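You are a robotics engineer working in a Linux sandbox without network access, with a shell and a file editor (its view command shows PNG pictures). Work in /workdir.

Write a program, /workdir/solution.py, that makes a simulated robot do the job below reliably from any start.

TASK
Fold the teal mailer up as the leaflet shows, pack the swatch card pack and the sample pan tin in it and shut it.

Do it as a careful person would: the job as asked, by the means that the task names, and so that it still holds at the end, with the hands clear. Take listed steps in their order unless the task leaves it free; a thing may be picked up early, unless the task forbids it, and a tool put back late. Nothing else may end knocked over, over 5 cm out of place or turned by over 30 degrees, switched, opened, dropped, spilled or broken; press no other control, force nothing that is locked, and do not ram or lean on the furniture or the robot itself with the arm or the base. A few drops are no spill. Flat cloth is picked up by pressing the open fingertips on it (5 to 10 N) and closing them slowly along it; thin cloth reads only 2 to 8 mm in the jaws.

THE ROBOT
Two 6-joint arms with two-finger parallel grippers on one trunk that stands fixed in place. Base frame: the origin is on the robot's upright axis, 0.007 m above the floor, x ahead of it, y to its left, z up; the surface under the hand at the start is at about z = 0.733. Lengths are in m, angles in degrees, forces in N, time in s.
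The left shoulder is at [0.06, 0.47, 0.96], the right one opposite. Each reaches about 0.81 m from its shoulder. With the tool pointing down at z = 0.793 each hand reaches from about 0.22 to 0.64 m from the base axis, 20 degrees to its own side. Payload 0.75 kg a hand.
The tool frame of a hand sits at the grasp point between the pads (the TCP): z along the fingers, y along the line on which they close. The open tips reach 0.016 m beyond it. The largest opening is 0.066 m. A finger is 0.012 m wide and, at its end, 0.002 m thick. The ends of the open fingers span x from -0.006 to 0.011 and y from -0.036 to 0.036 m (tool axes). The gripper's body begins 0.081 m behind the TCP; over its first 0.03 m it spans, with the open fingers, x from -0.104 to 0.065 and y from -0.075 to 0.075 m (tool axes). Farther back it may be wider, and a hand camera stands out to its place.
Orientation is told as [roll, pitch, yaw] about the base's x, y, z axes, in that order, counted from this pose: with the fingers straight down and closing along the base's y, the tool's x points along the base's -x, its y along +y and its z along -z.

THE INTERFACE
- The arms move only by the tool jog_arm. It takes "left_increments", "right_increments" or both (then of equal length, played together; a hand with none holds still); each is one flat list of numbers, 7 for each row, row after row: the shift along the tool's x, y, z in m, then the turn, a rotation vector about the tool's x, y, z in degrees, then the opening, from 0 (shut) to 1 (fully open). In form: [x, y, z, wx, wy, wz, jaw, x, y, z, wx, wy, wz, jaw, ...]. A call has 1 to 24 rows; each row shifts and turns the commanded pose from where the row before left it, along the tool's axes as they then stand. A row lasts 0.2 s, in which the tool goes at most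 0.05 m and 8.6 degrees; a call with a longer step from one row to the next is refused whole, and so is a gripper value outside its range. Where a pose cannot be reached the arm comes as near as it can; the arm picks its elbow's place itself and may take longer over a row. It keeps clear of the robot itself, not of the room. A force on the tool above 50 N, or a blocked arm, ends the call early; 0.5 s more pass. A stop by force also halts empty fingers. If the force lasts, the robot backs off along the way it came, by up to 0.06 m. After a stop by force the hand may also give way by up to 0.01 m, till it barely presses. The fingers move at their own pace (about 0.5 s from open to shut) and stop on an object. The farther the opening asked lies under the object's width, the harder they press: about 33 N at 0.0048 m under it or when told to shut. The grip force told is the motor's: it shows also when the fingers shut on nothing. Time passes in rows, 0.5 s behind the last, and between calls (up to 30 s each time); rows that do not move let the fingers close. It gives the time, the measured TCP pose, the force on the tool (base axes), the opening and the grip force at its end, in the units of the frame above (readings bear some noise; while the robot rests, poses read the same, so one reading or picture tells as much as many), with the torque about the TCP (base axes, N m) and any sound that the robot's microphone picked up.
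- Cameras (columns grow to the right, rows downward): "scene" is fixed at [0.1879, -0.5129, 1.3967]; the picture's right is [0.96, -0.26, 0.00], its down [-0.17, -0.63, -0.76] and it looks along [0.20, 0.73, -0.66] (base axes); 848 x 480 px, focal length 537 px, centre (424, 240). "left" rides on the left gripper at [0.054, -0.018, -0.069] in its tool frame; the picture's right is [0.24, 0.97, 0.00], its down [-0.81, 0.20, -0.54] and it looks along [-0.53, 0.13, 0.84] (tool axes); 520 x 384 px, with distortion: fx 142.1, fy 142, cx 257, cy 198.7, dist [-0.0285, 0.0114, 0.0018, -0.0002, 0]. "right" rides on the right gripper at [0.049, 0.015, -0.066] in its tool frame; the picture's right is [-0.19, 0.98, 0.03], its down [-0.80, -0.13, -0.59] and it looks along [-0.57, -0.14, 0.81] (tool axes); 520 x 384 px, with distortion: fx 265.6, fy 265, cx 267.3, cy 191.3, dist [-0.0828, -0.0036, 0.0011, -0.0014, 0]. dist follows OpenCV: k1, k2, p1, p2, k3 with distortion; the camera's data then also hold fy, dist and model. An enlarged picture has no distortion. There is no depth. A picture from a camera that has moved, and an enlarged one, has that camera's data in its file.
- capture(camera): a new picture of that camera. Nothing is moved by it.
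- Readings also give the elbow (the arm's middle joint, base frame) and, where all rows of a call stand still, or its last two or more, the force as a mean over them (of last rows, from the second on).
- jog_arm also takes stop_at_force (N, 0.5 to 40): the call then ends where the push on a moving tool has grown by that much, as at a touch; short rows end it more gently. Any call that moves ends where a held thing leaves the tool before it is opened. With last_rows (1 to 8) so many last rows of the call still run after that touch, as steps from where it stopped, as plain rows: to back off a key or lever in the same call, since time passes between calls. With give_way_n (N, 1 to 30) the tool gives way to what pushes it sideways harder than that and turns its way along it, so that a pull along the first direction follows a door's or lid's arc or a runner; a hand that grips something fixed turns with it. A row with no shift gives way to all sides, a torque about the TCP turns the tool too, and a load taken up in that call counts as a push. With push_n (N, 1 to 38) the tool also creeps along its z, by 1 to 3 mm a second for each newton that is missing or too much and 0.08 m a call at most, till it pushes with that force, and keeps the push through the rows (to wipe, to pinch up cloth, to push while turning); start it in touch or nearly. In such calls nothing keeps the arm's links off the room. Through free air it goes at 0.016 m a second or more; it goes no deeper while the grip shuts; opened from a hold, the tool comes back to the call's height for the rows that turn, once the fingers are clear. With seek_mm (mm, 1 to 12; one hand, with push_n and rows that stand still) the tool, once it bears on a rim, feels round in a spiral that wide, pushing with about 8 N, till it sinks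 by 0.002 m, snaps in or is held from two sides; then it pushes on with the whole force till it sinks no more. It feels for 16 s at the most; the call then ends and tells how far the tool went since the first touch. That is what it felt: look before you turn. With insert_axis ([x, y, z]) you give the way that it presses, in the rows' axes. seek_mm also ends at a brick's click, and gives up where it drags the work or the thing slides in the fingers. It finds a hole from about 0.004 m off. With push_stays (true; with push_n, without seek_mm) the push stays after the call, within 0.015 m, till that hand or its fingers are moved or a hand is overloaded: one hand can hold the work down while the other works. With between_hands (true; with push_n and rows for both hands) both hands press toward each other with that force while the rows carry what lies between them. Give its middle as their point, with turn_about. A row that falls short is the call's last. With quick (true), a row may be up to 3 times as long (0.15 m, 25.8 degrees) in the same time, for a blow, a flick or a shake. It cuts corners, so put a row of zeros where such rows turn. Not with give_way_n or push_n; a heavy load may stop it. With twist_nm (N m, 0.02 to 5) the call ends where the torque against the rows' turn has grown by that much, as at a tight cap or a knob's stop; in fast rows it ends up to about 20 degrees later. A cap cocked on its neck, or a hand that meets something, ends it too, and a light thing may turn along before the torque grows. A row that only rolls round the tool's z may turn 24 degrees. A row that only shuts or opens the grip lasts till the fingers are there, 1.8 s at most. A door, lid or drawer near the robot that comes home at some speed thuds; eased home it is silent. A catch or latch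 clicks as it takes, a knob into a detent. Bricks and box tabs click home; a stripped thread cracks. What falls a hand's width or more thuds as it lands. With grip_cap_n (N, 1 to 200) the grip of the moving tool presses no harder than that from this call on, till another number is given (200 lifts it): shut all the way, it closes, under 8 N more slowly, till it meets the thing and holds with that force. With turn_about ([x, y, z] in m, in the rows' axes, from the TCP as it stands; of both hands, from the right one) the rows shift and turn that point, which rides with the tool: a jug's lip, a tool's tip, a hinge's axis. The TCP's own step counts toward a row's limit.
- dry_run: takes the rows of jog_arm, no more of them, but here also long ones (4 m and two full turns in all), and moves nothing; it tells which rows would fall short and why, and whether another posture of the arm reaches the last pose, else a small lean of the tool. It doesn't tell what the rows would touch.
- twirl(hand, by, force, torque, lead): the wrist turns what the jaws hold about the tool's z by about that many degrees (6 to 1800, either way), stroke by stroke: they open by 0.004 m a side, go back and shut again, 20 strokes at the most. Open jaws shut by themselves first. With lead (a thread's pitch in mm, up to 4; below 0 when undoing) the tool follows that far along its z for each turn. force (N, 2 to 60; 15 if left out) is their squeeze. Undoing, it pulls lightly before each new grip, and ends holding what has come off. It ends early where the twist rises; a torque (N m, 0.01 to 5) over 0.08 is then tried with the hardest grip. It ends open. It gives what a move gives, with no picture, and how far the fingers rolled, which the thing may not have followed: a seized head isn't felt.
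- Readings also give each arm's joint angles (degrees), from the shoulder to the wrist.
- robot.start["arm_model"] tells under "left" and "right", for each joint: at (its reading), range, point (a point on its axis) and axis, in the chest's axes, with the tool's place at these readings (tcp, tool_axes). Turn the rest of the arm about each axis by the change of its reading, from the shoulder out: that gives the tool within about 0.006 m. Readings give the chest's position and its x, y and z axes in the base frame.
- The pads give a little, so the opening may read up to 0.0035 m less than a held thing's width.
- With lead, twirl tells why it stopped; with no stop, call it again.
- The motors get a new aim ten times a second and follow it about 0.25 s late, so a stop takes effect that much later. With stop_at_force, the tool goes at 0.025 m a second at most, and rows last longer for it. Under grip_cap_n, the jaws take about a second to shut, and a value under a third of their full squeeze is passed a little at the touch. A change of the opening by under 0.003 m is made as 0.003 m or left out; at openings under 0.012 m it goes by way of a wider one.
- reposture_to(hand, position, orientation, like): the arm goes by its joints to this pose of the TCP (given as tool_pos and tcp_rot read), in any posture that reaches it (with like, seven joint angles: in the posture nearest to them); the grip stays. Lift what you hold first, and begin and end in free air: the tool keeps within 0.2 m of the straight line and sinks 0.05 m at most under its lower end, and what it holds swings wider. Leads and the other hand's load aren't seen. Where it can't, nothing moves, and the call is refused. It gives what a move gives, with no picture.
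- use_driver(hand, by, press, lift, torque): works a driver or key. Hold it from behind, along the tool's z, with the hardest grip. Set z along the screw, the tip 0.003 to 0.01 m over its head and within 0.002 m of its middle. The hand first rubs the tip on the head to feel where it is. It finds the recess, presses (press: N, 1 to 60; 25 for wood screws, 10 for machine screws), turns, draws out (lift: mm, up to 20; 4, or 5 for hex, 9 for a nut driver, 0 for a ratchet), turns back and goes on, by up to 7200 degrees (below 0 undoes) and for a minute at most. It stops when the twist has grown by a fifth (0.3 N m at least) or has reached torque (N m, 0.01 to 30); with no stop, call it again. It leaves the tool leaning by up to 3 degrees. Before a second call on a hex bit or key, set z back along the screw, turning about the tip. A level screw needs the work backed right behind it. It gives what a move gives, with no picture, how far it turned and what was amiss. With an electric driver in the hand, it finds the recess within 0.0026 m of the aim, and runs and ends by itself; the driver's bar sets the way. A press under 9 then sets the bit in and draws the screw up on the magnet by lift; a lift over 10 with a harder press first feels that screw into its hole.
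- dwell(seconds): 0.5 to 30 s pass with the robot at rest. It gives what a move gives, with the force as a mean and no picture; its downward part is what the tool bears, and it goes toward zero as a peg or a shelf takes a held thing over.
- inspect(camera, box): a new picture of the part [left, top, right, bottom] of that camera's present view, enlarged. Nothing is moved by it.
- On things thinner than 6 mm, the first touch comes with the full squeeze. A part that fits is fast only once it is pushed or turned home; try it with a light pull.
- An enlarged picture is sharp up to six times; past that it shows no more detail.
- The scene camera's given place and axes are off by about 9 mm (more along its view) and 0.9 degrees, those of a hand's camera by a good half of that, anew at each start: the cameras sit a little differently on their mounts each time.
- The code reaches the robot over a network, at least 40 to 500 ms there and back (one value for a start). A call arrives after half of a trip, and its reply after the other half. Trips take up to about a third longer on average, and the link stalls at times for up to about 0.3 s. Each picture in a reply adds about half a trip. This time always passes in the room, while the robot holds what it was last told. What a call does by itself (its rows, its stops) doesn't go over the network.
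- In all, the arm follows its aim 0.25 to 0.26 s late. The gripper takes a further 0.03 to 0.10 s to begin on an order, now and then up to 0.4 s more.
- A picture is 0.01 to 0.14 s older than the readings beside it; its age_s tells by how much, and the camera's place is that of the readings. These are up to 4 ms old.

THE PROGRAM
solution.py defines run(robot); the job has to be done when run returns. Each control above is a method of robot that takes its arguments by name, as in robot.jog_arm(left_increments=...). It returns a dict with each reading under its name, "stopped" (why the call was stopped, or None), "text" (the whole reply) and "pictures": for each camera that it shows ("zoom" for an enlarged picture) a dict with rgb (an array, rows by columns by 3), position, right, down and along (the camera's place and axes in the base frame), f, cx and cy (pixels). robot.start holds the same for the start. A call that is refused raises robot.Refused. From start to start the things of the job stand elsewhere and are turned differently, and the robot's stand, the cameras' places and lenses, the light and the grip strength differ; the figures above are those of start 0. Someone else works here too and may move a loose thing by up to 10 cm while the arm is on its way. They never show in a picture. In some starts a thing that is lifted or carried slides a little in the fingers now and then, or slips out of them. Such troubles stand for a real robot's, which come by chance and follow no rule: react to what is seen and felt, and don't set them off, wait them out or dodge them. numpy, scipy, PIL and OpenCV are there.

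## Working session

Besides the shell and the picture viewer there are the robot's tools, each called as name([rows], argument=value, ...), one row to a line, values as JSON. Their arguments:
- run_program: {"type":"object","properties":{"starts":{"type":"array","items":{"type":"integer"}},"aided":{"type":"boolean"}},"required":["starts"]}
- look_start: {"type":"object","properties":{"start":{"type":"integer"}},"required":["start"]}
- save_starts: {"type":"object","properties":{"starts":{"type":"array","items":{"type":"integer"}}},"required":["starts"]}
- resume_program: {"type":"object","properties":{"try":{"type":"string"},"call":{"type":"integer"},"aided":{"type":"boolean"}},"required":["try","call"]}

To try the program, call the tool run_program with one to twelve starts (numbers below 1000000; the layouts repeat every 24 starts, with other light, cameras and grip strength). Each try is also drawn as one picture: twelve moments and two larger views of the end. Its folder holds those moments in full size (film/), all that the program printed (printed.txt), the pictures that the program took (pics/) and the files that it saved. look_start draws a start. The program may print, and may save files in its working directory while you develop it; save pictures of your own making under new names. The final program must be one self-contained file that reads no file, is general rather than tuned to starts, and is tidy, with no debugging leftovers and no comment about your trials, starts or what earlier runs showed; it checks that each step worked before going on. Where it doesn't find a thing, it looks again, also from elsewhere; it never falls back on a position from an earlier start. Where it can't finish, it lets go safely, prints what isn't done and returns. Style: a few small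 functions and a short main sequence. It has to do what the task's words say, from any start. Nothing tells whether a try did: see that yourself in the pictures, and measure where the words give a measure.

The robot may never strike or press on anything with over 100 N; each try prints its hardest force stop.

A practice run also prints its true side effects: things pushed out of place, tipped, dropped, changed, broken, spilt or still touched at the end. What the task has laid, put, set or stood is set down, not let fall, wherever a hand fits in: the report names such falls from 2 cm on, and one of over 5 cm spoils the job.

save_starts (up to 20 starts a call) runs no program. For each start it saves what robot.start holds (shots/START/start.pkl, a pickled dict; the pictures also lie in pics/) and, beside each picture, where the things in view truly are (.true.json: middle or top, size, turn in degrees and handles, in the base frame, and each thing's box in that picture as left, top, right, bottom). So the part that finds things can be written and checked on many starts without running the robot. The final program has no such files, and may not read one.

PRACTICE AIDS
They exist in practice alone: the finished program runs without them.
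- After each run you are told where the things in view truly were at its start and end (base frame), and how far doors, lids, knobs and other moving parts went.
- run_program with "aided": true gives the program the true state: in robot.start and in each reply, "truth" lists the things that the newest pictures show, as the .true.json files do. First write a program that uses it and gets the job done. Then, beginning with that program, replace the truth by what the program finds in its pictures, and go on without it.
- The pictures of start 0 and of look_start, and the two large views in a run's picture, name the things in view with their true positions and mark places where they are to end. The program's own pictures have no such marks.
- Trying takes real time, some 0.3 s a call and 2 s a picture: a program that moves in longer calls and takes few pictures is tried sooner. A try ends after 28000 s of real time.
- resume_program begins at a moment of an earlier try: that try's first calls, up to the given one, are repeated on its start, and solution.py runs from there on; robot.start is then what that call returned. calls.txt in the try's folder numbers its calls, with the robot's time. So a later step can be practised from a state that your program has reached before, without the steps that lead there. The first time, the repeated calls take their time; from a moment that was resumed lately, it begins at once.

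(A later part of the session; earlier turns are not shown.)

run_program(starts=[0,1,2,3,4,5,6,7,8,9,10,11], aided=true)

```text
start 0: the program ran to its end; ended at 909 s after 475 calls; force stops 0; side effects: none; picture: runs/064_start0/film.png
truly, at the start (base frame, m): teal mailer middle [0.358, 0.144, 0.734], turned -172.0 degrees; swatch card pack middle [0.449, -0.189, 0.741], turned 79.0 degrees; teal mailer inside top [0.359, 0.14, 0.736], turned -172.0 degrees; sample pan tin middle [0.442, 0.357, 0.742], turned 47.0 degrees; teal mailer right lid wing middle [0.287, -0.027, 0.734], turned to 0.0 degrees (shut 90.0, open 0.0); teal mailer left front ear middle [0.449, 0.236, 0.734], turned to -0.0 degrees (shut 90.0, open 0.0); teal mailer right back ear middle [0.267, 0.052, 0.734], turned to 0.0 degrees (shut 90.0, open 0.0); teal mailer front wall middle [0.348, 0.223, 0.734], turned to 0.0 degrees (shut 90.0, open 0.0); teal mailer lid middle [0.38, -0.014, 0.734], turned to -0.0 degrees (shut 90.0, open 0.0); teal mailer back wall middle [0.369, 0.064, 0.734], turned to -0.0 degrees (shut 90.0, open 0.0); teal mailer tuck flap middle [0.39, -0.089, 0.734], turned to -0.0 degrees (shut 90.0, open 0.0); teal mailer right outer wall middle [0.247, 0.129, 0.734], turned to -0.0 degrees (shut 90.0, open 0.0); teal mailer right wall top middle [0.215, 0.124, 0.734], turned to -0.0 degrees (shut 90.0, open 0.0); teal mailer right front ear middle [0.246, 0.208, 0.734], turned to -0.0 degrees (shut 90.0, open 0.0); teal mailer right inner wall middle [0.184, 0.12, 0.734], turned to -0.0 degrees (shut 90.0, open 0.0); teal mailer left lid wing middle [0.472, -0.002, 0.734], turned to 0.0 degrees (shut 90.0, open 0.0)
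truly, at the end (base frame, m): teal mailer middle [0.338, 0.015, 0.734], turned -93.0 degrees; swatch card pack middle [0.449, -0.189, 0.741], turned 79.0 degrees; teal mailer inside top [0.342, 0.014, 0.736], turned -93.0 degrees; sample pan tin middle [0.471, 0.366, 0.742], turned 91.0 degrees; teal mailer left outer wall middle [0.344, 0.127, 0.734], turned to 0.0 degrees (shut 90.0, open 0.0); teal mailer left wall top middle [0.346, 0.159, 0.734], turned to 0.0 degrees (shut 90.0, open 0.0); teal mailer left front ear middle [0.265, 0.122, 0.734], turned to 0.0 degrees (shut 90.0, open 0.0); teal mailer left back ear middle [0.423, 0.112, 0.734], turned to 0.0 degrees (shut 90.0, open 0.0); teal mailer left inner wall middle [0.348, 0.191, 0.734], turned to 0.0 degrees (shut 90.0, open 0.0); teal mailer front wall middle [0.258, 0.019, 0.734], turned to 0.0 degrees (shut 90.0, open 0.0); teal mailer back wall middle [0.418, 0.01, 0.734], turned to 0.0 degrees (shut 90.0, open 0.0); teal mailer left lid wing middle [0.503, 0.098, 0.734], turned to 0.0 degrees (shut 90.0, open 0.0); teal mailer lid middle [0.497, 0.005, 0.734], turned to -0.0 degrees (shut 90.0, open 0.0); teal mailer right outer wall middle [0.331, -0.098, 0.734], turned to 0.0 degrees (shut 90.0, open 0.0); teal mailer right front ear middle [0.253, -0.083, 0.734], turned to 0.0 degrees (shut 90.0, open 0.0); teal mailer right back ear middle [0.411, -0.092, 0.734], turned to 0.0 degrees (shut 90.0, open 0.0)
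truly, parts that move: teal mailer right lid wing turns from 90 (shut) to 0 (open) degrees: 0 at the start, 0 to 0 on the way, 0 at the end; teal mailer left front ear turns from 90 (shut) to 0 (open) degrees: -0 at the start, -0 to -0 on the way, 0 at the end; teal mailer right back ear turns from 90 (shut) to 0 (open) degrees: 0 at the start, 0 to 0 on the way, 0 at the end; teal mailer front wall turns from 90 (shut) to 0 (open) degrees: 0 at the start, 0 to 0 on the way, 0 at the end; teal mailer lid turns from 90 (shut) to 0 (open) degrees: -0 at the start, -0 to -0 on the way, -0 at the end; teal mailer back wall turns from 90 (shut) to 0 (open) degrees: -0 at the start, -0 to 0.1 on the way, 0 at the end; teal mailer tuck flap turns from 90 (shut) to 0 (open) degrees: -0 at the start, -0 to -0 on the way, -0 at the end; teal mailer right outer wall turns from 90 (shut) to 0 (open) degrees: -0 at the start, -0 to -0 on the way, 0 at the end

start 1: the program ran to its end; ended at 1047 s after 565 calls; force stops 0; side effects: post box left front ear is still touched; post box right side is still touched; picture: runs/064_start1/film.png
truly, at the start (base frame, m): teal mailer middle [0.429, -0.034, 0.733], turned 112.0 degrees; swatch card pack middle [0.364, -0.287, 0.74], turned -146.0 degrees; teal mailer inside top [0.426, -0.036, 0.735], turned 112.0 degrees; sample pan tin middle [0.34, 0.25, 0.741], turned -175.0 degrees; teal mailer right inner wall middle [0.363, 0.129, 0.733], turned to -0.0 degrees (shut 90.0, open 0.0); teal mailer right wall top middle [0.375, 0.1, 0.733], turned to -0.0 degrees (shut 90.0, open 0.0); teal mailer right outer wall middle [0.387, 0.07, 0.733], turned to -0.0 degrees (shut 90.0, open 0.0); teal mailer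 right front ear middle [0.464, 0.09, 0.733], turned to -0.0 degrees (shut 90.0, open 0.0); teal mailer right back ear middle [0.318, 0.031, 0.733], turned to 0.0 degrees (shut 90.0, open 0.0); teal mailer front wall middle [0.504, -0.004, 0.733], turned to 0.0 degrees (shut 90.0, open 0.0); teal mailer left lid wing middle [0.316, -0.181, 0.733], turned to 0.0 degrees (shut 90.0, open 0.0); teal mailer right lid wing middle [0.246, -0.008, 0.733], turned to 0.0 degrees (shut 90.0, open 0.0); teal mailer back wall middle [0.354, -0.065, 0.733], turned to -0.0 degrees (shut 90.0, open 0.0); teal mailer lid middle [0.281, -0.094, 0.733], turned to -0.0 degrees (shut 90.0, open 0.0); teal mailer left back ear middle [0.394, -0.159, 0.733], turned to 0.0 degrees (shut 90.0, open 0.0); teal mailer tuck flap middle [0.212, -0.122, 0.733], turned to -0.0 degrees (shut 90.0, open 0.0)
truly, at the end (base frame, m): teal mailer middle [0.396, -0.019, 0.737], turned -92.0 degrees; swatch card pack middle [0.303, -0.296, 0.74], turned -177.0 degrees; teal mailer inside top [0.4, -0.019, 0.739], turned -92.0 degrees; sample pan tin middle [0.351, 0.395, 0.741], turned 136.0 degrees; teal mailer right wall top middle [0.391, -0.163, 0.733], turned to 0.5 degrees (shut 90.0, open 0.0); teal mailer right outer wall middle [0.392, -0.131, 0.733], turned to 2.7 degrees (shut 90.0, open 0.0); teal mailer left front ear middle [0.321, 0.079, 0.759], turned to 46.4 degrees (shut 90.0, open 0.0); teal mailer right inner wall middle [0.39, -0.195, 0.734], turned to 0.3 degrees (shut 90.0, open 0.0); teal mailer right back ear middle [0.465, -0.125, 0.75], turned to 1.2 degrees (shut 90.0, open 0.0); teal mailer right front ear middle [0.313, -0.118, 0.734], turned to 2.4 degrees (shut 90.0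, open 0.0); teal mailer left outer wall middle [0.401, 0.094, 0.743], turned to 0.0 degrees (shut 90.0, open 0.0); teal mailer front wall middle [0.316, -0.016, 0.738], turned to 0.9 degrees (shut 90.0, open 0.0); teal mailer left wall top middle [0.402, 0.126, 0.744], turned to -0.0 degrees (shut 90.0, open 0.0); teal mailer left inner wall middle [0.403, 0.157, 0.746], turned to 0.0 degrees (shut 90.0, open 0.0); teal mailer left back ear middle [0.467, 0.077, 0.767], turned to 27.5 degrees (shut 90.0, open 0.0); teal mailer right lid wing middle [0.529, -0.12, 0.801], turned to 1.1 degrees (shut 90.0, open 0.0)
truly, parts that move: teal mailer right inner wall turns from 90 (shut) to 0 (open) degrees: -0 at the start, -0 to 0.5 on the way, 0.3 at the end; teal mailer right wall top turns from 90 (shut) to 0 (open) degrees: -0 at the start, -0 to 0.7 on the way, 0.5 at the end; teal mailer right outer wall turns from 90 (shut) to 0 (open) degrees: -0 at the start, -0 to 2.7 on the way, 2.7 at the end; teal mailer right front ear turns from 90 (shut) to 0 (open) degrees: -0 at the start, -0 to 2.4 on the way, 2.4 at the end; teal mailer right back ear turns from 90 (shut) to 0 (open) degrees: 0 at the start, 0 to 1.3 on the way, 1.2 at the end; teal mailer front wall turns from 90 (shut) to 0 (open) degrees: 0 at the start, 0 to 1.3 on the way, 0.9 at the end; teal mailer left lid wing turns from 90 (shut) to 0 (open) degrees: 0 at the start, 0 to 1.1 on the way, 1 at the end; teal mailer right lid wing turns from 90 (shut) to 0 (open) degrees: 0 at the start, 0 to 1.4 on the way, 1.1 at the end

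start 2: the program ran to its end; ended at 185 s after 80 calls; force stops 1, the hardest at 50 N; side effects: none; picture: runs/064_start2/film.png
truly, at the start (base frame, m): teal mailer middle [0.408, -0.108, 0.732], turned -176.0 degrees; swatch card pack middle [0.268, -0.359, 0.74], turned -142.0 degrees; teal mailer inside top [0.408, -0.112, 0.734], turned -176.0 degrees; sample pan tin middle [0.622, 0.142, 0.739], turned -36.0 degrees; teal mailer front wall middle [0.402, -0.028, 0.732], turned to 0.0 degrees (shut 90.0, open 0.0); teal mailer left front ear middle [0.505, -0.022, 0.732], turned to -0.0 degrees (shut 90.0, open 0.0); teal mailer right front ear middle [0.3, -0.036, 0.732], turned to -0.0 degrees (shut 90.0, open 0.0); teal mailer tuck flap middle [0.424, -0.342, 0.732], turned to -0.0 degrees (shut 90.0, open 0.0); teal mailer left outer wall middle [0.52, -0.1, 0.732], turned to -0.0 degrees (shut 90.0, open 0.0); teal mailer right outer wall middle [0.296, -0.115, 0.732], turned to -0.0 degrees (shut 90.0, open 0.0); teal mailer left wall top middle [0.552, -0.098, 0.732], turned to -0.0 degrees (shut 90.0, open 0.0); teal mailer lid middle [0.419, -0.267, 0.732], turned to -0.0 degrees (shut 90.0, open 0.0); teal mailer right lid wing middle [0.326, -0.273, 0.732], turned to 0.0 degrees (shut 90.0, open 0.0); teal mailer right wall top middle [0.263, -0.117, 0.732], turned to -0.0 degrees (shut 90.0, open 0.0); teal mailer left inner wall middle [0.584, -0.096, 0.732], turned to -0.0 degrees (shut 90.0, open 0.0); teal mailer left lid wing middle [0.512, -0.261, 0.732], turned to 0.0 degrees (shut 90.0, open 0.0)
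truly, at the end (base frame, m): teal mailer middle [0.388, -0.02, 0.732], turned -90.0 degrees; swatch card pack middle [0.268, -0.359, 0.74], turned -142.0 degrees; teal mailer inside top [0.392, -0.02, 0.734], turned -90.0 degrees; sample pan tin middle [0.622, 0.142, 0.739], turned -36.0 degrees; teal mailer right outer wall middle [0.387, -0.132, 0.733], turned to 0.9 degrees (shut 90.0, open 0.0); teal mailer right wall top middle [0.387, -0.165, 0.733], turned to 0.2 degrees (shut 90.0, open 0.0); teal mailer right back ear middle [0.466, -0.123, 0.733], turned to 1.4 degrees (shut 90.0, open 0.0); teal mailer right front ear middle [0.308, -0.122, 0.733], turned to 0.7 degrees (shut 90.0, open 0.0); teal mailer right inner wall middle [0.386, -0.196, 0.734], turned to 0.0 degrees (shut 90.0, open 0.0); teal mailer back wall middle [0.469, -0.021, 0.732], turned to 0.0 degrees (shut 90.0, open 0.0); teal mailer front wall middle [0.308, -0.019, 0.733], turned to 1.3 degrees (shut 90.0, open 0.0); teal mailer right lid wing middle [0.547, -0.114, 0.733], turned to 1.0 degrees (shut 90.0, open 0.0); teal mailer lid middle [0.547, -0.021, 0.733], turned to 0.3 degrees (shut 90.0, open 0.0); teal mailer left outer wall middle [0.389, 0.093, 0.733], turned to 0.6 degrees (shut 90.0, open 0.0); teal mailer left back ear middle [0.468, 0.082, 0.733], turned to 1.1 degrees (shut 90.0, open 0.0); teal mailer left front ear middle [0.31, 0.083, 0.734], turned to 1.3 degrees (shut 90.0, open 0.0)
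truly, parts that move: teal mailer front wall turns from 90 (shut) to 0 (open) degrees: 0 at the start, 0 to 1.4 on the way, 1.3 at the end; teal mailer left front ear turns from 90 (shut) to 0 (open) degrees: -0 at the start, -0 to 1.4 on the way, 1.3 at the end; teal mailer right front ear turns from 90 (shut) to 0 (open) degrees: -0 at the start, -0 to 0.7 on the way, 0.7 at the end; teal mailer tuck flap turns from 90 (shut) to 0 (open) degrees: -0 at the start, -0 to -0 on the way, -0 at the end; teal mailer left outer wall turns from 90 (shut) to 0 (open) degrees: -0 at the start, -0 to 0.8 on the way, 0.6 at the end; teal mailer right outer wall turns from 90 (shut) to 0 (open) degrees: -0 at the start, -0 to 0.9 on the way, 0.9 at the end; teal mailer left wall top turns from 90 (shut) to 0 (open) degrees: -0 at the start, -0 to -0 on the way, -0 at the end; teal mailer lid turns from 90 (shut) to 0 (open) degrees: -0 at the start, -0 to 0.7 on the way, 0.3 at the end

start 3: the program ran to its end; ended at 945 s after 513 calls; force stops 0; side effects: none; picture: runs/064_start3/film.png
truly, at the start (base frame, m): teal mailer middle [0.466, -0.159, 0.736], turned -10.0 degrees; swatch card pack middle [0.287, -0.469, 0.744], turned -18.0 degrees; teal mailer inside top [0.467, -0.155, 0.738], turned -10.0 degrees; sample pan tin middle [0.455, 0.205, 0.743], turned -174.0 degrees; teal mailer left back ear middle [0.379, -0.064, 0.736], turned to 0.0 degrees (shut 90.0, open 0.0); teal mailer left lid wing middle [0.402, 0.014, 0.736], turned to 0.0 degrees (shut 90.0, open 0.0); teal mailer left inner wall middle [0.292, -0.129, 0.736], turned to -0.0 degrees (shut 90.0, open 0.0); teal mailer left wall top middle [0.323, -0.134, 0.736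], turned to -0.0 degrees (shut 90.0, open 0.0); teal mailer left outer wall middle [0.355, -0.14, 0.736], turned to -0.0 degrees (shut 90.0, open 0.0); teal mailer lid middle [0.494, -0.002, 0.736], turned to -0.0 degrees (shut 90.0, open 0.0); teal mailer back wall middle [0.48, -0.08, 0.736], turned to -0.0 degrees (shut 90.0, open 0.0); teal mailer tuck flap middle [0.507, 0.072, 0.736], turned to -0.0 degrees (shut 90.0, open 0.0); teal mailer left front ear middle [0.351, -0.219, 0.736], turned to -0.0 degrees (shut 90.0, open 0.0); teal mailer front wall middle [0.452, -0.238, 0.736], turned to 0.0 degrees (shut 90.0, open 0.0); teal mailer right front ear middle [0.553, -0.255, 0.736], turned to -0.0 degrees (shut 90.0, open 0.0); teal mailer right lid wing middle [0.585, -0.018, 0.736], turned to 0.0 degrees (shut 90.0, open 0.0)
truly, at the end (base frame, m): teal mailer middle [0.374, -0.018, 0.736], turned -81.0 degrees; swatch card pack middle [0.287, -0.469, 0.744], turned -18.0 degrees; teal mailer inside top [0.378, -0.018, 0.738], turned -81.0 degrees; sample pan tin middle [0.474, 0.32, 0.743], turned 89.0 degrees; teal mailer right outer wall middle [0.391, -0.129, 0.736], turned to 0.0 degrees (shut 90.0, open 0.0); teal mailer right wall top middle [0.396, -0.161, 0.736], turned to 0.0 degrees (shut 90.0, open 0.0); teal mailer right back ear middle [0.468, -0.107, 0.736], turned to 0.0 degrees (shut 90.0, open 0.0); teal mailer right front ear middle [0.312, -0.132, 0.736], turned to 0.0 degrees (shut 90.0, open 0.0); teal mailer right inner wall middle [0.401, -0.192, 0.736], turned to 0.0 degrees (shut 90.0, open 0.0); teal mailer back wall middle [0.453, -0.006, 0.736], turned to -0.0 degrees (shut 90.0, open 0.0); teal mailer front wall middle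 [0.294, -0.031, 0.736], turned to 0.0 degrees (shut 90.0, open 0.0); teal mailer right lid wing middle [0.546, -0.085, 0.736], turned to 0.0 degrees (shut 90.0, open 0.0); teal mailer lid middle [0.531, 0.007, 0.736], turned to 0.0 degrees (shut 90.0, open 0.0); teal mailer left outer wall middle [0.356, 0.093, 0.736], turned to -0.0 degrees (shut 90.0, open 0.0); teal mailer left back ear middle [0.435, 0.095, 0.736], turned to 0.0 degrees (shut 90.0, open 0.0); teal mailer left front ear middle [0.279, 0.07, 0.736], turned to 0.0 degrees (shut 90.0, open 0.0)
truly, parts that move: teal mailer left back ear turns from 90 (shut) to 0 (open) degrees: 0 at the start, 0 to 0 on the way, 0 at the end; teal mailer left lid wing turns from 90 (shut) to 0 (open) degrees: 0 at the start, 0 to 0 on the way, 0 at the end; teal mailer left inner wall turns from 90 (shut) to 0 (open) degrees: -0 at the start, -0 to -0 on the way, -0 at the end; teal mailer left wall top turns from 90 (shut) to 0 (open) degrees: -0 at the start, -0 to -0 on the way, 0 at the end; teal mailer left outer wall turns from 90 (shut) to 0 (open) degrees: -0 at the start, -0 to -0 on the way, -0 at the end; teal mailer lid turns from 90 (shut) to 0 (open) degrees: -0 at the start, -0 to -0 on the way, 0 at the end; teal mailer back wall turns from 90 (shut) to 0 (open) degrees: -0 at the start, -0 to -0 on the way, -0 at the end; teal mailer tuck flap turns from 90 (shut) to 0 (open) degrees: -0 at the start, -0 to -0 on the way, -0 at the end

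start 4: the program ran to its end; ended at 987 s after 561 calls; force stops 0; side effects: none; picture: runs/064_start4/film.png
truly, at the start (base frame, m): teal mailer middle [0.317, -0.022, 0.744], turned -102.0 degrees; swatch card pack middle [0.321, -0.299, 0.751], turned 167.0 degrees; teal mailer inside top [0.32, -0.023, 0.746], turned -102.0 degrees; sample pan tin middle [0.419, 0.239, 0.753], turned 152.0 degrees; teal mailer right back ear middle [0.373, -0.138, 0.744], turned to 0.0 degrees (shut 90.0, open 0.0); teal mailer right lid wing middle [0.454, -0.146, 0.744], turned to 0.0 degrees (shut 90.0, open 0.0); teal mailer right wall top middle [0.287, -0.164, 0.744], turned to -0.0 degrees (shut 90.0, open 0.0); teal mailer right outer wall middle [0.294, -0.132, 0.744], turned to -0.0 degrees (shut 90.0, open 0.0); teal mailer right inner wall middle [0.281, -0.195, 0.744], turned to -0.0 degrees (shut 90.0, open 0.0); teal mailer back wall middle [0.395, -0.039, 0.744], turned to -0.0 degrees (shut 90.0, open 0.0); teal mailer left wall top middle [0.346, 0.12, 0.744], turned to -0.0 degrees (shut 90.0, open 0.0); teal mailer left outer wall middle [0.339, 0.088, 0.744], turned to -0.0 degrees (shut 90.0, open 0.0); teal mailer left inner wall middle [0.352, 0.151, 0.744], turned to -0.0 degrees (shut 90.0, open 0.0); teal mailer lid middle [0.473, -0.054, 0.744], turned to -0.0 degrees (shut 90.0, open 0.0); teal mailer left front ear middle [0.26, 0.094, 0.744], turned to -0.0 degrees (shut 90.0, open 0.0); teal mailer left back ear middle [0.415, 0.062, 0.744], turned to 0.0 degrees (shut 90.0, open 0.0)
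truly, at the end (base frame, m): teal mailer middle [0.384, -0.016, 0.745], turned -87.0 degrees; swatch card pack middle [0.3, -0.302, 0.751], turned -149.0 degrees; teal mailer inside top [0.388, -0.015, 0.746], turned -87.0 degrees; sample pan tin middle [0.469, 0.318, 0.753], turned -90.0 degrees; teal mailer right outer wall middle [0.391, -0.128, 0.745], turned to 0.2 degrees (shut 90.0, open 0.0); teal mailer right wall top middle [0.393, -0.16, 0.745], turned to 0.0 degrees (shut 90.0, open 0.0); teal mailer right front ear middle [0.311, -0.123, 0.745], turned to 0.0 degrees (shut 90.0, open 0.0); teal mailer right back ear middle [0.469, -0.113, 0.745], turned to 0.0 degrees (shut 90.0, open 0.0); teal mailer right inner wall middle [0.395, -0.192, 0.745], turned to -0.0 degrees (shut 90.0, open 0.0); teal mailer front wall middle [0.304, -0.021, 0.745], turned to 0.0 degrees (shut 90.0, open 0.0); teal mailer back wall middle [0.465, -0.011, 0.745], turned to -0.0 degrees (shut 90.0, open 0.0); teal mailer right lid wing middle [0.549, -0.099, 0.745], turned to 0.0 degrees (shut 90.0, open 0.0); teal mailer lid middle [0.543, -0.006, 0.744], turned to 0.0 degrees (shut 90.0, open 0.0); teal mailer left outer wall middle [0.377, 0.097, 0.745], turned to 0.0 degrees (shut 90.0, open 0.0); teal mailer left front ear middle [0.299, 0.082, 0.745], turned to 0.0 degrees (shut 90.0, open 0.0); teal mailer left back ear middle [0.457, 0.091, 0.745], turned to 0.0 degrees (shut 90.0, open 0.0)
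truly, parts that move: teal mailer right back ear turns from 90 (shut) to 0 (open) degrees: 0 at the start, 0 to 0 on the way, 0 at the end; teal mailer right lid wing turns from 90 (shut) to 0 (open) degrees: 0 at the start, 0 to 0 on the way, 0 at the end; teal mailer right wall top turns from 90 (shut) to 0 (open) degrees: -0 at the start, -0 to -0 on the way, 0 at the end; teal mailer right outer wall turns from 90 (shut) to 0 (open) degrees: -0 at the start, -0 to 0.2 on the way, 0.2 at the end; teal mailer right inner wall turns from 90 (shut) to 0 (open) degrees: -0 at the start, -0 to -0 on the way, -0 at the end; teal mailer back wall turns from 90 (shut) to 0 (open) degrees: -0 at the start, -0 to -0 on the way, -0 at the end; teal mailer left wall top turns from 90 (shut) to 0 (open) degrees: -0 at the start, -0 to -0 on the way, 0 at the end; teal mailer left outer wall turns from 90 (shut) to 0 (open) degrees: -0 at the start, -0 to -0 on the way, 0 at the end

start 5: the program ran to its end; ended at 755 s after 341 calls; force stops 1, the hardest at 59 N; side effects: post box left front ear is still touched; post box right side is still touched; picture: runs/064_start5/film.png
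truly, at the start (base frame, m): teal mailer middle [0.418, 0.159, 0.744], turned -21.0 degrees; swatch card pack middle [0.398, -0.148, 0.751], turned -90.0 degrees; teal mailer inside top [0.419, 0.163, 0.745], turned -21.0 degrees; sample pan tin middle [0.311, 0.341, 0.751], turned 154.0 degrees; teal mailer left front ear middle [0.294, 0.123, 0.744], turned to -0.0 degrees (shut 90.0, open 0.0); teal mailer front wall middle [0.389, 0.084, 0.744], turned to 0.0 degrees (shut 90.0, open 0.0); teal mailer left outer wall middle [0.313, 0.2, 0.744], turned to -0.0 degrees (shut 90.0, open 0.0); teal mailer right front ear middle [0.485, 0.048, 0.744], turned to -0.0 degrees (shut 90.0, open 0.0); teal mailer left wall top middle [0.283, 0.212, 0.744], turned to -0.0 degrees (shut 90.0, open 0.0); teal mailer left inner wall middle [0.254, 0.223, 0.744], turned to -0.0 degrees (shut 90.0, open 0.0); teal mailer left lid wing middle [0.389, 0.342, 0.744], turned to 0.0 degrees (shut 90.0, open 0.0); teal mailer lid middle [0.476, 0.308, 0.744], turned to -0.0 degrees (shut 90.0, open 0.0); teal mailer left back ear middle [0.351, 0.27, 0.744], turned to 0.0 degrees (shut 90.0, open 0.0); teal mailer tuck flap middle [0.503, 0.378, 0.744], turned to -0.0 degrees (shut 90.0, open 0.0); teal mailer back wall middle [0.447, 0.234, 0.744], turned to -0.0 degrees (shut 90.0, open 0.0); teal mailer right outer wall middle [0.523, 0.118, 0.744], turned to -0.0 degrees (shut 90.0, open 0.0)
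truly, at the end (base frame, m): teal mailer middle [0.381, 0.018, 0.744], turned -92.0 degrees; swatch card pack middle [0.485, -0.239, 0.751], turned -105.0 degrees; teal mailer inside top [0.385, 0.018, 0.745], turned -92.0 degrees; sample pan tin middle [0.307, 0.341, 0.751], turned 153.0 degrees; teal mailer right wall top middle [0.375, -0.127, 0.744], turned to 0.4 degrees (shut 90.0, open 0.0); teal mailer right outer wall middle [0.376, -0.094, 0.744], turned to -0.0 degrees (shut 90.0, open 0.0); teal mailer right inner wall middle [0.374, -0.158, 0.744], turned to 0.1 degrees (shut 90.0, open 0.0); teal mailer left front ear middle [0.306, 0.123, 0.75], turned to 17.2 degrees (shut 90.0, open 0.0); teal mailer right back ear middle [0.449, -0.087, 0.762], turned to 1.3 degrees (shut 90.0, open 0.0); teal mailer left wall top middle [0.387, 0.163, 0.744], turned to 0.4 degrees (shut 90.0, open 0.0); teal mailer right front ear middle [0.298, -0.081, 0.744], turned to 1.3 degrees (shut 90.0, open 0.0); teal mailer left inner wall middle [0.388, 0.194, 0.744], turned to 0.3 degrees (shut 90.0, open 0.0); teal mailer left outer wall middle [0.385, 0.131, 0.744], turned to 0.1 degrees (shut 90.0, open 0.0); teal mailer front wall middle [0.301, 0.021, 0.744], turned to 0.0 degrees (shut 90.0, open 0.0); teal mailer right lid wing middle [0.511, -0.08, 0.813], turned to 1.0 degrees (shut 90.0, open 0.0); teal mailer back wall middle [0.455, 0.015, 0.762], turned to 39.8 degrees (shut 90.0, open 0.0)
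truly, parts that move: teal mailer left front ear turns from 90 (shut) to 0 (open) degrees: -0 at the start, -0 to 46.9 on the way, 17.2 at the end; teal mailer front wall turns from 90 (shut) to 0 (open) degrees: 0 at the start, 0 to 1.4 on the way, 0 at the end; teal mailer left outer wall turns from 90 (shut) to 0 (open) degrees: -0 at the start, -0 to 0.8 on the way, 0.1 at the end; teal mailer right front ear turns from 90 (shut) to 0 (open) degrees: -0 at the start, -0 to 1.4 on the way, 1.3 at the end; teal mailer left wall top turns from 90 (shut) to 0 (open) degrees: -0 at the start, -0 to 0.8 on the way, 0.4 at the end; teal mailer left inner wall turns from 90 (shut) to 0 (open) degrees: -0 at the start, -0 to 0.6 on the way, 0.3 at the end; teal mailer left lid wing turns from 90 (shut) to 0 (open) degrees: 0 at the start, 0 to 0.6 on the way, 0.6 at the end; teal mailer lid turns from 90 (shut) to 0 (open) degrees: -0 at the start, -0 to 0.7 on the way, 0.2 at the end

start 6: the program ran to its end; ended at 2195 s after 743 calls; force stops 0; side effects: none; picture: runs/064_start6/film.png
truly, at the start (base frame, m): teal mailer middle [0.421, 0.002, 0.74], turned -146.0 degrees; swatch card pack middle [0.386, -0.286, 0.747], turned 35.0 degrees; teal mailer inside top [0.423, -0.001, 0.742], turned -146.0 degrees; sample pan tin middle [0.584, 0.253, 0.748], turned 148.0 degrees; teal mailer right back ear middle [0.379, -0.121, 0.74], turned to 0.0 degrees (shut 90.0, open 0.0); teal mailer right lid wing middle [0.432, -0.183, 0.74], turned to 0.0 degrees (shut 90.0, open 0.0); teal mailer right wall top middle [0.3, -0.078, 0.74], turned to -0.0 degrees (shut 90.0, open 0.0); teal mailer right outer wall middle [0.327, -0.06, 0.74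], turned to -0.0 degrees (shut 90.0, open 0.0); teal mailer right inner wall middle [0.274, -0.096, 0.74], turned to -0.0 degrees (shut 90.0, open 0.0); teal mailer lid middle [0.509, -0.131, 0.74], turned to -0.0 degrees (shut 90.0, open 0.0); teal mailer back wall middle [0.466, -0.065, 0.74], turned to -0.0 degrees (shut 90.0, open 0.0); teal mailer front wall middle [0.376, 0.069, 0.74], turned to 0.0 degrees (shut 90.0, open 0.0); teal mailer tuck flap middle [0.551, -0.193, 0.74], turned to -0.0 degrees (shut 90.0, open 0.0); teal mailer right front ear middle [0.292, 0.011, 0.74], turned to -0.0 degrees (shut 90.0, open 0.0); teal mailer left front ear middle [0.462, 0.125, 0.74], turned to -0.0 degrees (shut 90.0, open 0.0); teal mailer left lid wing middle [0.587, -0.079, 0.74], turned to 0.0 degrees (shut 90.0, open 0.0)
truly, at the end (base frame, m): teal mailer middle [0.39, -0.076, 0.741], turned -103.0 degrees; swatch card pack middle [0.406, -0.038, 0.75], turned -21.0 degrees; teal mailer inside top [0.394, -0.077, 0.742], turned -103.0 degrees; sample pan tin middle [0.391, -0.095, 0.751], turned 168.0 degrees; teal mailer right lid wing middle [0.396, -0.159, 0.846], turned to 70.1 degrees (shut 90.0, open 0.0); teal mailer tuck flap middle [0.403, -0.079, 0.906], turned to 62.5 degrees (shut 90.0, open 0.0); teal mailer right wall top middle [0.372, -0.154, 0.798], turned to 94.8 degrees (shut 90.0, open 0.0); teal mailer right outer wall middle [0.371, -0.157, 0.77], turned to 89.5 degrees (shut 90.0, open 0.0); teal mailer right back ear middle [0.4, -0.16, 0.768], turned to 89.4 degrees (shut 90.0, open 0.0); teal mailer left lid wing middle [0.429, -0.01, 0.845], turned to 88.4 degrees (shut 90.0, open 0.0); teal mailer right inner wall middle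 [0.373, -0.15, 0.77], turned to 84.4 degrees (shut 90.0, open 0.0); teal mailer lid middle [0.433, -0.086, 0.848], turned to 7.2 degrees (shut 90.0, open 0.0); teal mailer left wall top middle [0.408, 0.002, 0.798], turned to 93.9 degrees (shut 90.0, open 0.0); teal mailer back wall middle [0.44, -0.087, 0.77], turned to 90.5 degrees (shut 90.0, open 0.0); teal mailer left outer wall middle [0.408, 0.005, 0.77], turned to 89.5 degrees (shut 90.0, open 0.0); teal mailer left inner wall middle [0.407, -0.001, 0.77], turned to 85.3 degrees (shut 90.0, open 0.0)
truly, parts that move: teal mailer right back ear turns from 90 (shut) to 0 (open) degrees: 0 at the start, -23.3 to 141.4 on the way, 89.4 at the end; teal mailer right lid wing turns from 90 (shut) to 0 (open) degrees: 0 at the start, 0 to 149.9 on the way, 70.1 at the end; teal mailer right wall top turns from 90 (shut) to 0 (open) degrees: -0 at the start, -0 to 94.9 on the way, 94.8 at the end; teal mailer right outer wall turns from 90 (shut) to 0 (open) degrees: -0 at the start, -3 to 90.6 on the way, 89.5 at the end; teal mailer right inner wall turns from 90 (shut) to 0 (open) degrees: -0 at the start, -0 to 109.5 on the way, 84.4 at the end; teal mailer lid turns from 90 (shut) to 0 (open) degrees: -0 at the start, -1.7 to 24.6 on the way, 7.2 at the end; teal mailer back wall turns from 90 (shut) to 0 (open) degrees: -0 at the start, -0.3 to 91.3 on the way, 90.5 at the end; teal mailer front wall turns from 90 (shut) to 0 (open) degrees: 0 at the start, 0 to 145.4 on the way, 89.5 at the end

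start 7: the program ran to its end; ended at 694 s after 357 calls; force stops 1, the hardest at 50 N; side effects: none; picture: runs/064_start7/film.png
truly, at the start (base frame, m): teal mailer middle [0.362, 0.011, 0.744], turned -96.0 degrees; swatch card pack middle [0.258, -0.29, 0.751], turned 25.0 degrees; teal mailer inside top [0.366, 0.011, 0.746], turned -96.0 degrees; sample pan tin middle [0.347, 0.31, 0.752], turned -67.0 degrees; teal mailer left inner wall middle [0.381, 0.187, 0.744], turned to -0.0 degrees (shut 90.0, open 0.0); teal mailer left wall top middle [0.378, 0.155, 0.744], turned to -0.0 degrees (shut 90.0, open 0.0); teal mailer left outer wall middle [0.374, 0.123, 0.744], turned to -0.0 degrees (shut 90.0, open 0.0); teal mailer left front ear middle [0.294, 0.121, 0.744], turned to -0.0 degrees (shut 90.0, open 0.0); teal mailer left back ear middle [0.452, 0.105, 0.744], turned to 0.0 degrees (shut 90.0, open 0.0); teal mailer right inner wall middle [0.343, -0.164, 0.744], turned to -0.0 degrees (shut 90.0, open 0.0); teal mailer right wall top middle [0.346, -0.133, 0.744], turned to -0.0 degrees (shut 90.0, open 0.0); teal mailer right outer wall middle [0.35, -0.101, 0.744], turned to -0.0 degrees (shut 90.0, open 0.0); teal mailer right front ear middle [0.272, -0.082, 0.744], turned to -0.0 degrees (shut 90.0, open 0.0); teal mailer front wall middle [0.282, 0.02, 0.744], turned to 0.0 degrees (shut 90.0, open 0.0); teal mailer left lid wing middle [0.531, 0.087, 0.744], turned to 0.0 degrees (shut 90.0, open 0.0); teal mailer back wall middle [0.442, 0.003, 0.744], turned to -0.0 degrees (shut 90.0, open 0.0)
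truly, at the end (base frame, m): teal mailer middle [0.359, 0.018, 0.744], turned -94.0 degrees; swatch card pack middle [0.258, -0.29, 0.751], turned 25.0 degrees; teal mailer inside top [0.363, 0.017, 0.746], turned -94.0 degrees; sample pan tin middle [0.31, 0.374, 0.752], turned -15.0 degrees; teal mailer left outer wall middle [0.367, 0.13, 0.744], turned to 0.1 degrees (shut 90.0, open 0.0); teal mailer left wall top middle [0.369, 0.162, 0.744], turned to -0.0 degrees (shut 90.0, open 0.0); teal mailer left front ear middle [0.287, 0.125, 0.744], turned to 0.0 degrees (shut 90.0, open 0.0); teal mailer left back ear middle [0.445, 0.114, 0.744], turned to 0.0 degrees (shut 90.0, open 0.0); teal mailer left inner wall middle [0.372, 0.194, 0.744], turned to -0.0 degrees (shut 90.0, open 0.0); teal mailer front wall middle [0.279, 0.023, 0.744], turned to 0.0 degrees (shut 90.0, open 0.0); teal mailer back wall middle [0.44, 0.012, 0.744], turned to 0.1 degrees (shut 90.0, open 0.0); teal mailer left lid wing middle [0.525, 0.099, 0.744], turned to 0.0 degrees (shut 90.0, open 0.0); teal mailer lid middle [0.518, 0.006, 0.744], turned to -0.1 degrees (shut 90.0, open 0.0); teal mailer right outer wall middle [0.351, -0.095, 0.744], turned to 0.0 degrees (shut 90.0, open 0.0); teal mailer right front ear middle [0.273, -0.079, 0.744], turned to 0.0 degrees (shut 90.0, open 0.0); teal mailer right back ear middle [0.431, -0.09, 0.744], turned to 0.1 degrees (shut 90.0, open 0.0)
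truly, parts that move: teal mailer left inner wall turns from 90 (shut) to 0 (open) degrees: -0 at the start, -0 to -0 on the way, -0 at the end; teal mailer left wall top turns from 90 (shut) to 0 (open) degrees: -0 at the start, -0 to -0 on the way, -0 at the end; teal mailer left outer wall turns from 90 (shut) to 0 (open) degrees: -0 at the start, -0 to 0.1 on the way, 0.1 at the end; teal mailer left front ear turns from 90 (shut) to 0 (open) degrees: -0 at the start, -0 to -0 on the way, 0 at the end; teal mailer left back ear turns from 90 (shut) to 0 (open) degrees: 0 at the start, 0 to 0 on the way, 0 at the end; teal mailer right inner wall turns from 90 (shut) to 0 (open) degrees: -0 at the start, -0 to -0 on the way, -0 at the end; teal mailer right wall top turns from 90 (shut) to 0 (open) degrees: -0 at the start, -0 to -0 on the way, 0 at the end; teal mailer right outer wall turns from 90 (shut) to 0 (open) degrees: -0 at the start, -0 to -0 on the way, 0 at the end

start 8: the program ran to its end; ended at 363 s after 183 calls; force stops 0; side effects: post box left back ear is still touched; post box right side is still touched; picture: runs/064_start8/film.png
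truly, at the start (base frame, m): teal mailer middle [0.336, 0.084, 0.737], turned -64.0 degrees; swatch card pack middle [0.517, -0.28, 0.744], turned 97.0 degrees; teal mailer inside top [0.34, 0.086, 0.739], turned -64.0 degrees; sample pan tin middle [0.352, 0.35, 0.745], turned 108.0 degrees; teal mailer right front ear middle [0.311, -0.043, 0.737], turned to -0.0 degrees (shut 90.0, open 0.0); teal mailer right wall top middle [0.4, -0.046, 0.737], turned to -0.0 degrees (shut 90.0, open 0.0); teal mailer right outer wall middle [0.386, -0.017, 0.737], turned to -0.0 degrees (shut 90.0, open 0.0); teal mailer right inner wall middle [0.414, -0.074, 0.737], turned to -0.0 degrees (shut 90.0, open 0.0); teal mailer right back ear middle [0.452, 0.027, 0.737], turned to 0.0 degrees (shut 90.0, open 0.0); teal mailer front wall middle [0.264, 0.048, 0.737], turned to 0.0 degrees (shut 90.0, open 0.0); teal mailer back wall middle [0.408, 0.12, 0.737], turned to -0.0 degrees (shut 90.0, open 0.0); teal mailer left back ear middle [0.362, 0.211, 0.737], turned to 0.0 degrees (shut 90.0, open 0.0); teal mailer right lid wing middle [0.521, 0.071, 0.737], turned to 0.0 degrees (shut 90.0, open 0.0); teal mailer left outer wall middle [0.286, 0.185, 0.737], turned to -0.0 degrees (shut 90.0, open 0.0); teal mailer left wall top middle [0.272, 0.214, 0.737], turned to -0.0 degrees (shut 90.0, open 0.0); teal mailer left lid wing middle [0.438, 0.238, 0.737], turned to 0.0 degrees (shut 90.0, open 0.0)
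truly, at the end (base frame, m): teal mailer middle [0.363, 0.025, 0.74], turned -93.0 degrees; teal mailer inside top [0.367, 0.025, 0.741], turned -93.0 degrees; sample pan tin middle [0.31, 0.402, 0.745], turned 166.0 degrees; teal mailer right wall top middle [0.355, -0.12, 0.738], turned to 0.6 degrees (shut 90.0, open 0.0); teal mailer right outer wall middle [0.357, -0.087, 0.737], turned to 1.7 degrees (shut 90.0, open 0.0); teal mailer left back ear middle [0.448, 0.117, 0.757], turned to 38.8 degrees (shut 90.0, open 0.0); teal mailer right inner wall middle [0.353, -0.151, 0.738], turned to 0.2 degrees (shut 90.0, open 0.0); teal mailer left outer wall middle [0.37, 0.137, 0.743], turned to 0.0 degrees (shut 90.0, open 0.0); teal mailer right back ear middle [0.437, -0.082, 0.738], turned to 1.6 degrees (shut 90.0, open 0.0); teal mailer right front ear middle [0.279, -0.073, 0.738], turned to 1.5 degrees (shut 90.0, open 0.0); teal mailer left wall top middle [0.371, 0.169, 0.744], turned to -0.0 degrees (shut 90.0, open 0.0); teal mailer back wall middle [0.444, 0.02, 0.74], turned to -0.0 degrees (shut 90.0, open 0.0); teal mailer left lid wing middle [0.528, 0.109, 0.743], turned to 0.3 degrees (shut 90.0, open 0.0); teal mailer left inner wall middle [0.373, 0.201, 0.745], turned to -0.0 degrees (shut 90.0, open 0.0); teal mailer lid middle [0.523, 0.016, 0.74], turned to 0.0 degrees (shut 90.0, open 0.0); teal mailer left front ear middle [0.29, 0.131, 0.743], turned to 0.0 degrees (shut 90.0, open 0.0)
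truly, parts that move: teal mailer right front ear turns from 90 (shut) to 0 (open) degrees: -0 at the start, -0 to 2.4 on the way, 1.5 at the end; teal mailer right wall top turns from 90 (shut) to 0 (open) degrees: -0 at the start, -0 to 0.6 on the way, 0.6 at the end; teal mailer right outer wall turns from 90 (shut) to 0 (open) degrees: -0 at the start, -0 to 2.6 on the way, 1.7 at the end; teal mailer right inner wall turns from 90 (shut) to 0 (open) degrees: -0 at the start, -0 to 0.2 on the way, 0.2 at the end; teal mailer right back ear turns from 90 (shut) to 0 (open) degrees: 0 at the start, 0 to 2.4 on the way, 1.6 at the end; teal mailer front wall turns from 90 (shut) to 0 (open) degrees: 0 at the start, 0 to 1.2 on the way, 1 at the end; teal mailer back wall turns from 90 (shut) to 0 (open) degrees: -0 at the start, -0.1 to -0 on the way, -0 at the end; teal mailer left back ear turns from 90 (shut) to 0 (open) degrees: 0 at the start, 0 to 39.2 on the way, 38.8 at the end

start 9: the program ran to its end; ended at 1010 s after 536 calls; force stops 0; side effects: post box right side is still touched; picture: runs/064_start9/film.png
truly, at the start (base frame, m): teal mailer middle [0.313, 0.028, 0.74], turned -107.0 degrees; swatch card pack middle [0.209, -0.367, 0.747], turned 87.0 degrees; teal mailer inside top [0.317, 0.027, 0.742], turned -107.0 degrees; sample pan tin middle [0.442, 0.247, 0.749], turned -177.0 degrees; teal mailer left outer wall middle [0.345, 0.136, 0.74], turned to -0.0 degrees (shut 90.0, open 0.0); teal mailer left wall top middle [0.354, 0.167, 0.74], turned to -0.0 degrees (shut 90.0, open 0.0); teal mailer left back ear middle [0.418, 0.103, 0.74], turned to 0.0 degrees (shut 90.0, open 0.0); teal mailer left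 front ear middle [0.267, 0.149, 0.74], turned to -0.0 degrees (shut 90.0, open 0.0); teal mailer right inner wall middle [0.262, -0.141, 0.74], turned to -0.0 degrees (shut 90.0, open 0.0); teal mailer right wall top middle [0.271, -0.111, 0.74], turned to -0.0 degrees (shut 90.0, open 0.0); teal mailer right back ear middle [0.359, -0.093, 0.74], turned to 0.0 degrees (shut 90.0, open 0.0); teal mailer left inner wall middle [0.364, 0.197, 0.74], turned to -0.0 degrees (shut 90.0, open 0.0); teal mailer right outer wall middle [0.28, -0.08, 0.74], turned to -0.0 degrees (shut 90.0, open 0.0); teal mailer back wall middle [0.39, 0.005, 0.74], turned to -0.0 degrees (shut 90.0, open 0.0); teal mailer front wall middle [0.236, 0.051, 0.74], turned to 0.0 degrees (shut 90.0, open 0.0); teal mailer right lid wing middle [0.439, -0.107, 0.74], turned to 0.0 degrees (shut 90.0, open 0.0)
truly, at the end (base frame, m): teal mailer middle [0.353, -0.016, 0.741], turned -98.0 degrees; swatch card pack middle [0.209, -0.367, 0.747], turned 87.0 degrees; teal mailer inside top [0.357, -0.017, 0.742], turned -98.0 degrees; sample pan tin middle [0.472, 0.324, 0.749], turned -90.0 degrees; teal mailer right wall top middle [0.333, -0.16, 0.74], turned to 0.2 degrees (shut 90.0, open 0.0); teal mailer right outer wall middle [0.338, -0.128, 0.74], turned to -0.0 degrees (shut 90.0, open 0.0); teal mailer right inner wall middle [0.329, -0.191, 0.741], turned to -0.0 degrees (shut 90.0, open 0.0); teal mailer left back ear middle [0.445, 0.074, 0.741], turned to 0.0 degrees (shut 90.0, open 0.0); teal mailer left outer wall middle [0.368, 0.095, 0.741], turned to -0.0 degrees (shut 90.0, open 0.0); teal mailer right back ear middle [0.417, -0.129, 0.741], turned to 0.5 degrees (shut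 90.0, open 0.0); teal mailer right front ear middle [0.261, -0.107, 0.741], turned to 0.5 degrees (shut 90.0, open 0.0); teal mailer left wall top middle [0.373, 0.127, 0.741], turned to 0.1 degrees (shut 90.0, open 0.0); teal mailer back wall middle [0.433, -0.027, 0.741], turned to -0.0 degrees (shut 90.0, open 0.0); teal mailer left lid wing middle [0.524, 0.054, 0.741], turned to 0.0 degrees (shut 90.0, open 0.0); teal mailer left inner wall middle [0.377, 0.158, 0.741], turned to -0.0 degrees (shut 90.0, open 0.0); teal mailer lid middle [0.511, -0.038, 0.741], turned to 0.0 degrees (shut 90.0, open 0.0)
truly, parts that move: teal mailer left outer wall turns from 90 (shut) to 0 (open) degrees: -0 at the start, -0 to -0 on the way, -0 at the end; teal mailer left wall top turns from 90 (shut) to 0 (open) degrees: -0 at the start, -0 to 0.1 on the way, 0.1 at the end; teal mailer left back ear turns from 90 (shut) to 0 (open) degrees: 0 at the start, 0 to 5.7 on the way, 0 at the end; teal mailer left front ear turns from 90 (shut) to 0 (open) degrees: -0 at the start, -0 to -0 on the way, -0 at the end; teal mailer right inner wall turns from 90 (shut) to 0 (open) degrees: -0 at the start, -0 to -0 on the way, -0 at the end; teal mailer right wall top turns from 90 (shut) to 0 (open) degrees: -0 at the start, -0 to 0.2 on the way, 0.2 at the end; teal mailer right back ear turns from 90 (shut) to 0 (open) degrees: 0 at the start, 0 to 0.5 on the way, 0.5 at the end; teal mailer left inner wall turns from 90 (shut) to 0 (open) degrees: -0 at the start, -0 to -0 on the way, -0 at the end

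start 10: the program ran to its end; ended at 907 s after 461 calls; force stops 0; side effects: none; picture: runs/064_start10/film.png
truly, at the start (base frame, m): teal mailer middle [0.31, -0.201, 0.735], turned -111.0 degrees; swatch card pack middle [0.302, -0.486, 0.742], turned -29.0 degrees; teal mailer inside top [0.314, -0.202, 0.736], turned -111.0 degrees; sample pan tin middle [0.345, 0.137, 0.743], turned 31.0 degrees; teal mailer left front ear middle [0.272, -0.077, 0.735], turned to -0.0 degrees (shut 90.0, open 0.0); teal mailer left inner wall middle [0.373, -0.036, 0.735], turned to -0.0 degrees (shut 90.0, open 0.0); teal mailer left wall top middle [0.361, -0.065, 0.735], turned to -0.0 degrees (shut 90.0, open 0.0); teal mailer left outer wall middle [0.35, -0.096, 0.735], turned to -0.0 degrees (shut 90.0, open 0.0); teal mailer front wall middle [0.235, -0.173, 0.735], turned to 0.0 degrees (shut 90.0, open 0.0); teal mailer left back ear middle [0.42, -0.133, 0.735], turned to 0.0 degrees (shut 90.0, open 0.0); teal mailer right inner wall middle [0.248, -0.366, 0.735], turned to -0.0 degrees (shut 90.0, open 0.0); teal mailer right wall top middle [0.259, -0.336, 0.735], turned to -0.0 degrees (shut 90.0, open 0.0); teal mailer right outer wall middle [0.271, -0.306, 0.735], turned to -0.0 degrees (shut 90.0, open 0.0); teal mailer right back ear middle [0.348, -0.325, 0.735], turned to 0.0 degrees (shut 90.0, open 0.0); teal mailer back wall middle [0.386, -0.229, 0.735], turned to -0.0 degrees (shut 90.0, open 0.0); teal mailer right front ear middle [0.2, -0.269, 0.735], turned to -0.0 degrees (shut 90.0, open 0.0)
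truly, at the end (base frame, m): teal mailer middle [0.387, -0.013, 0.735], turned -94.0 degrees; swatch card pack middle [0.302, -0.486, 0.742], turned -29.0 degrees; teal mailer inside top [0.391, -0.014, 0.737], turned -94.0 degrees; sample pan tin middle [0.296, 0.33, 0.743], turned -30.0 degrees; teal mailer right outer wall middle [0.38, -0.126, 0.735], turned to 0.0 degrees (shut 90.0, open 0.0); teal mailer right wall top middle [0.378, -0.158, 0.735], turned to -0.0 degrees (shut 90.0, open 0.0); teal mailer right front ear middle [0.302, -0.11, 0.735], turned to 0.0 degrees (shut 90.0, open 0.0); teal mailer right back ear middle [0.459, -0.121, 0.735], turned to 0.0 degrees (shut 90.0, open 0.0); teal mailer right inner wall middle [0.376, -0.189, 0.735], turned to 0.0 degrees (shut 90.0, open 0.0); teal mailer front wall middle [0.307, -0.008, 0.735], turned to 0.0 degrees (shut 90.0, open 0.0); teal mailer back wall middle [0.468, -0.019, 0.735], turned to -0.0 degrees (shut 90.0, open 0.0); teal mailer right lid wing middle [0.54, -0.117, 0.735], turned to 0.0 degrees (shut 90.0, open 0.0); teal mailer lid middle [0.546, -0.024, 0.735], turned to 0.0 degrees (shut 90.0, open 0.0); teal mailer left outer wall middle [0.395, 0.099, 0.735], turned to -0.0 degrees (shut 90.0, open 0.0); teal mailer left front ear middle [0.315, 0.094, 0.735], turned to 0.0 degrees (shut 90.0, open 0.0); teal mailer left back ear middle [0.473, 0.083, 0.735], turned to 0.1 degrees (shut 90.0, open 0.0)
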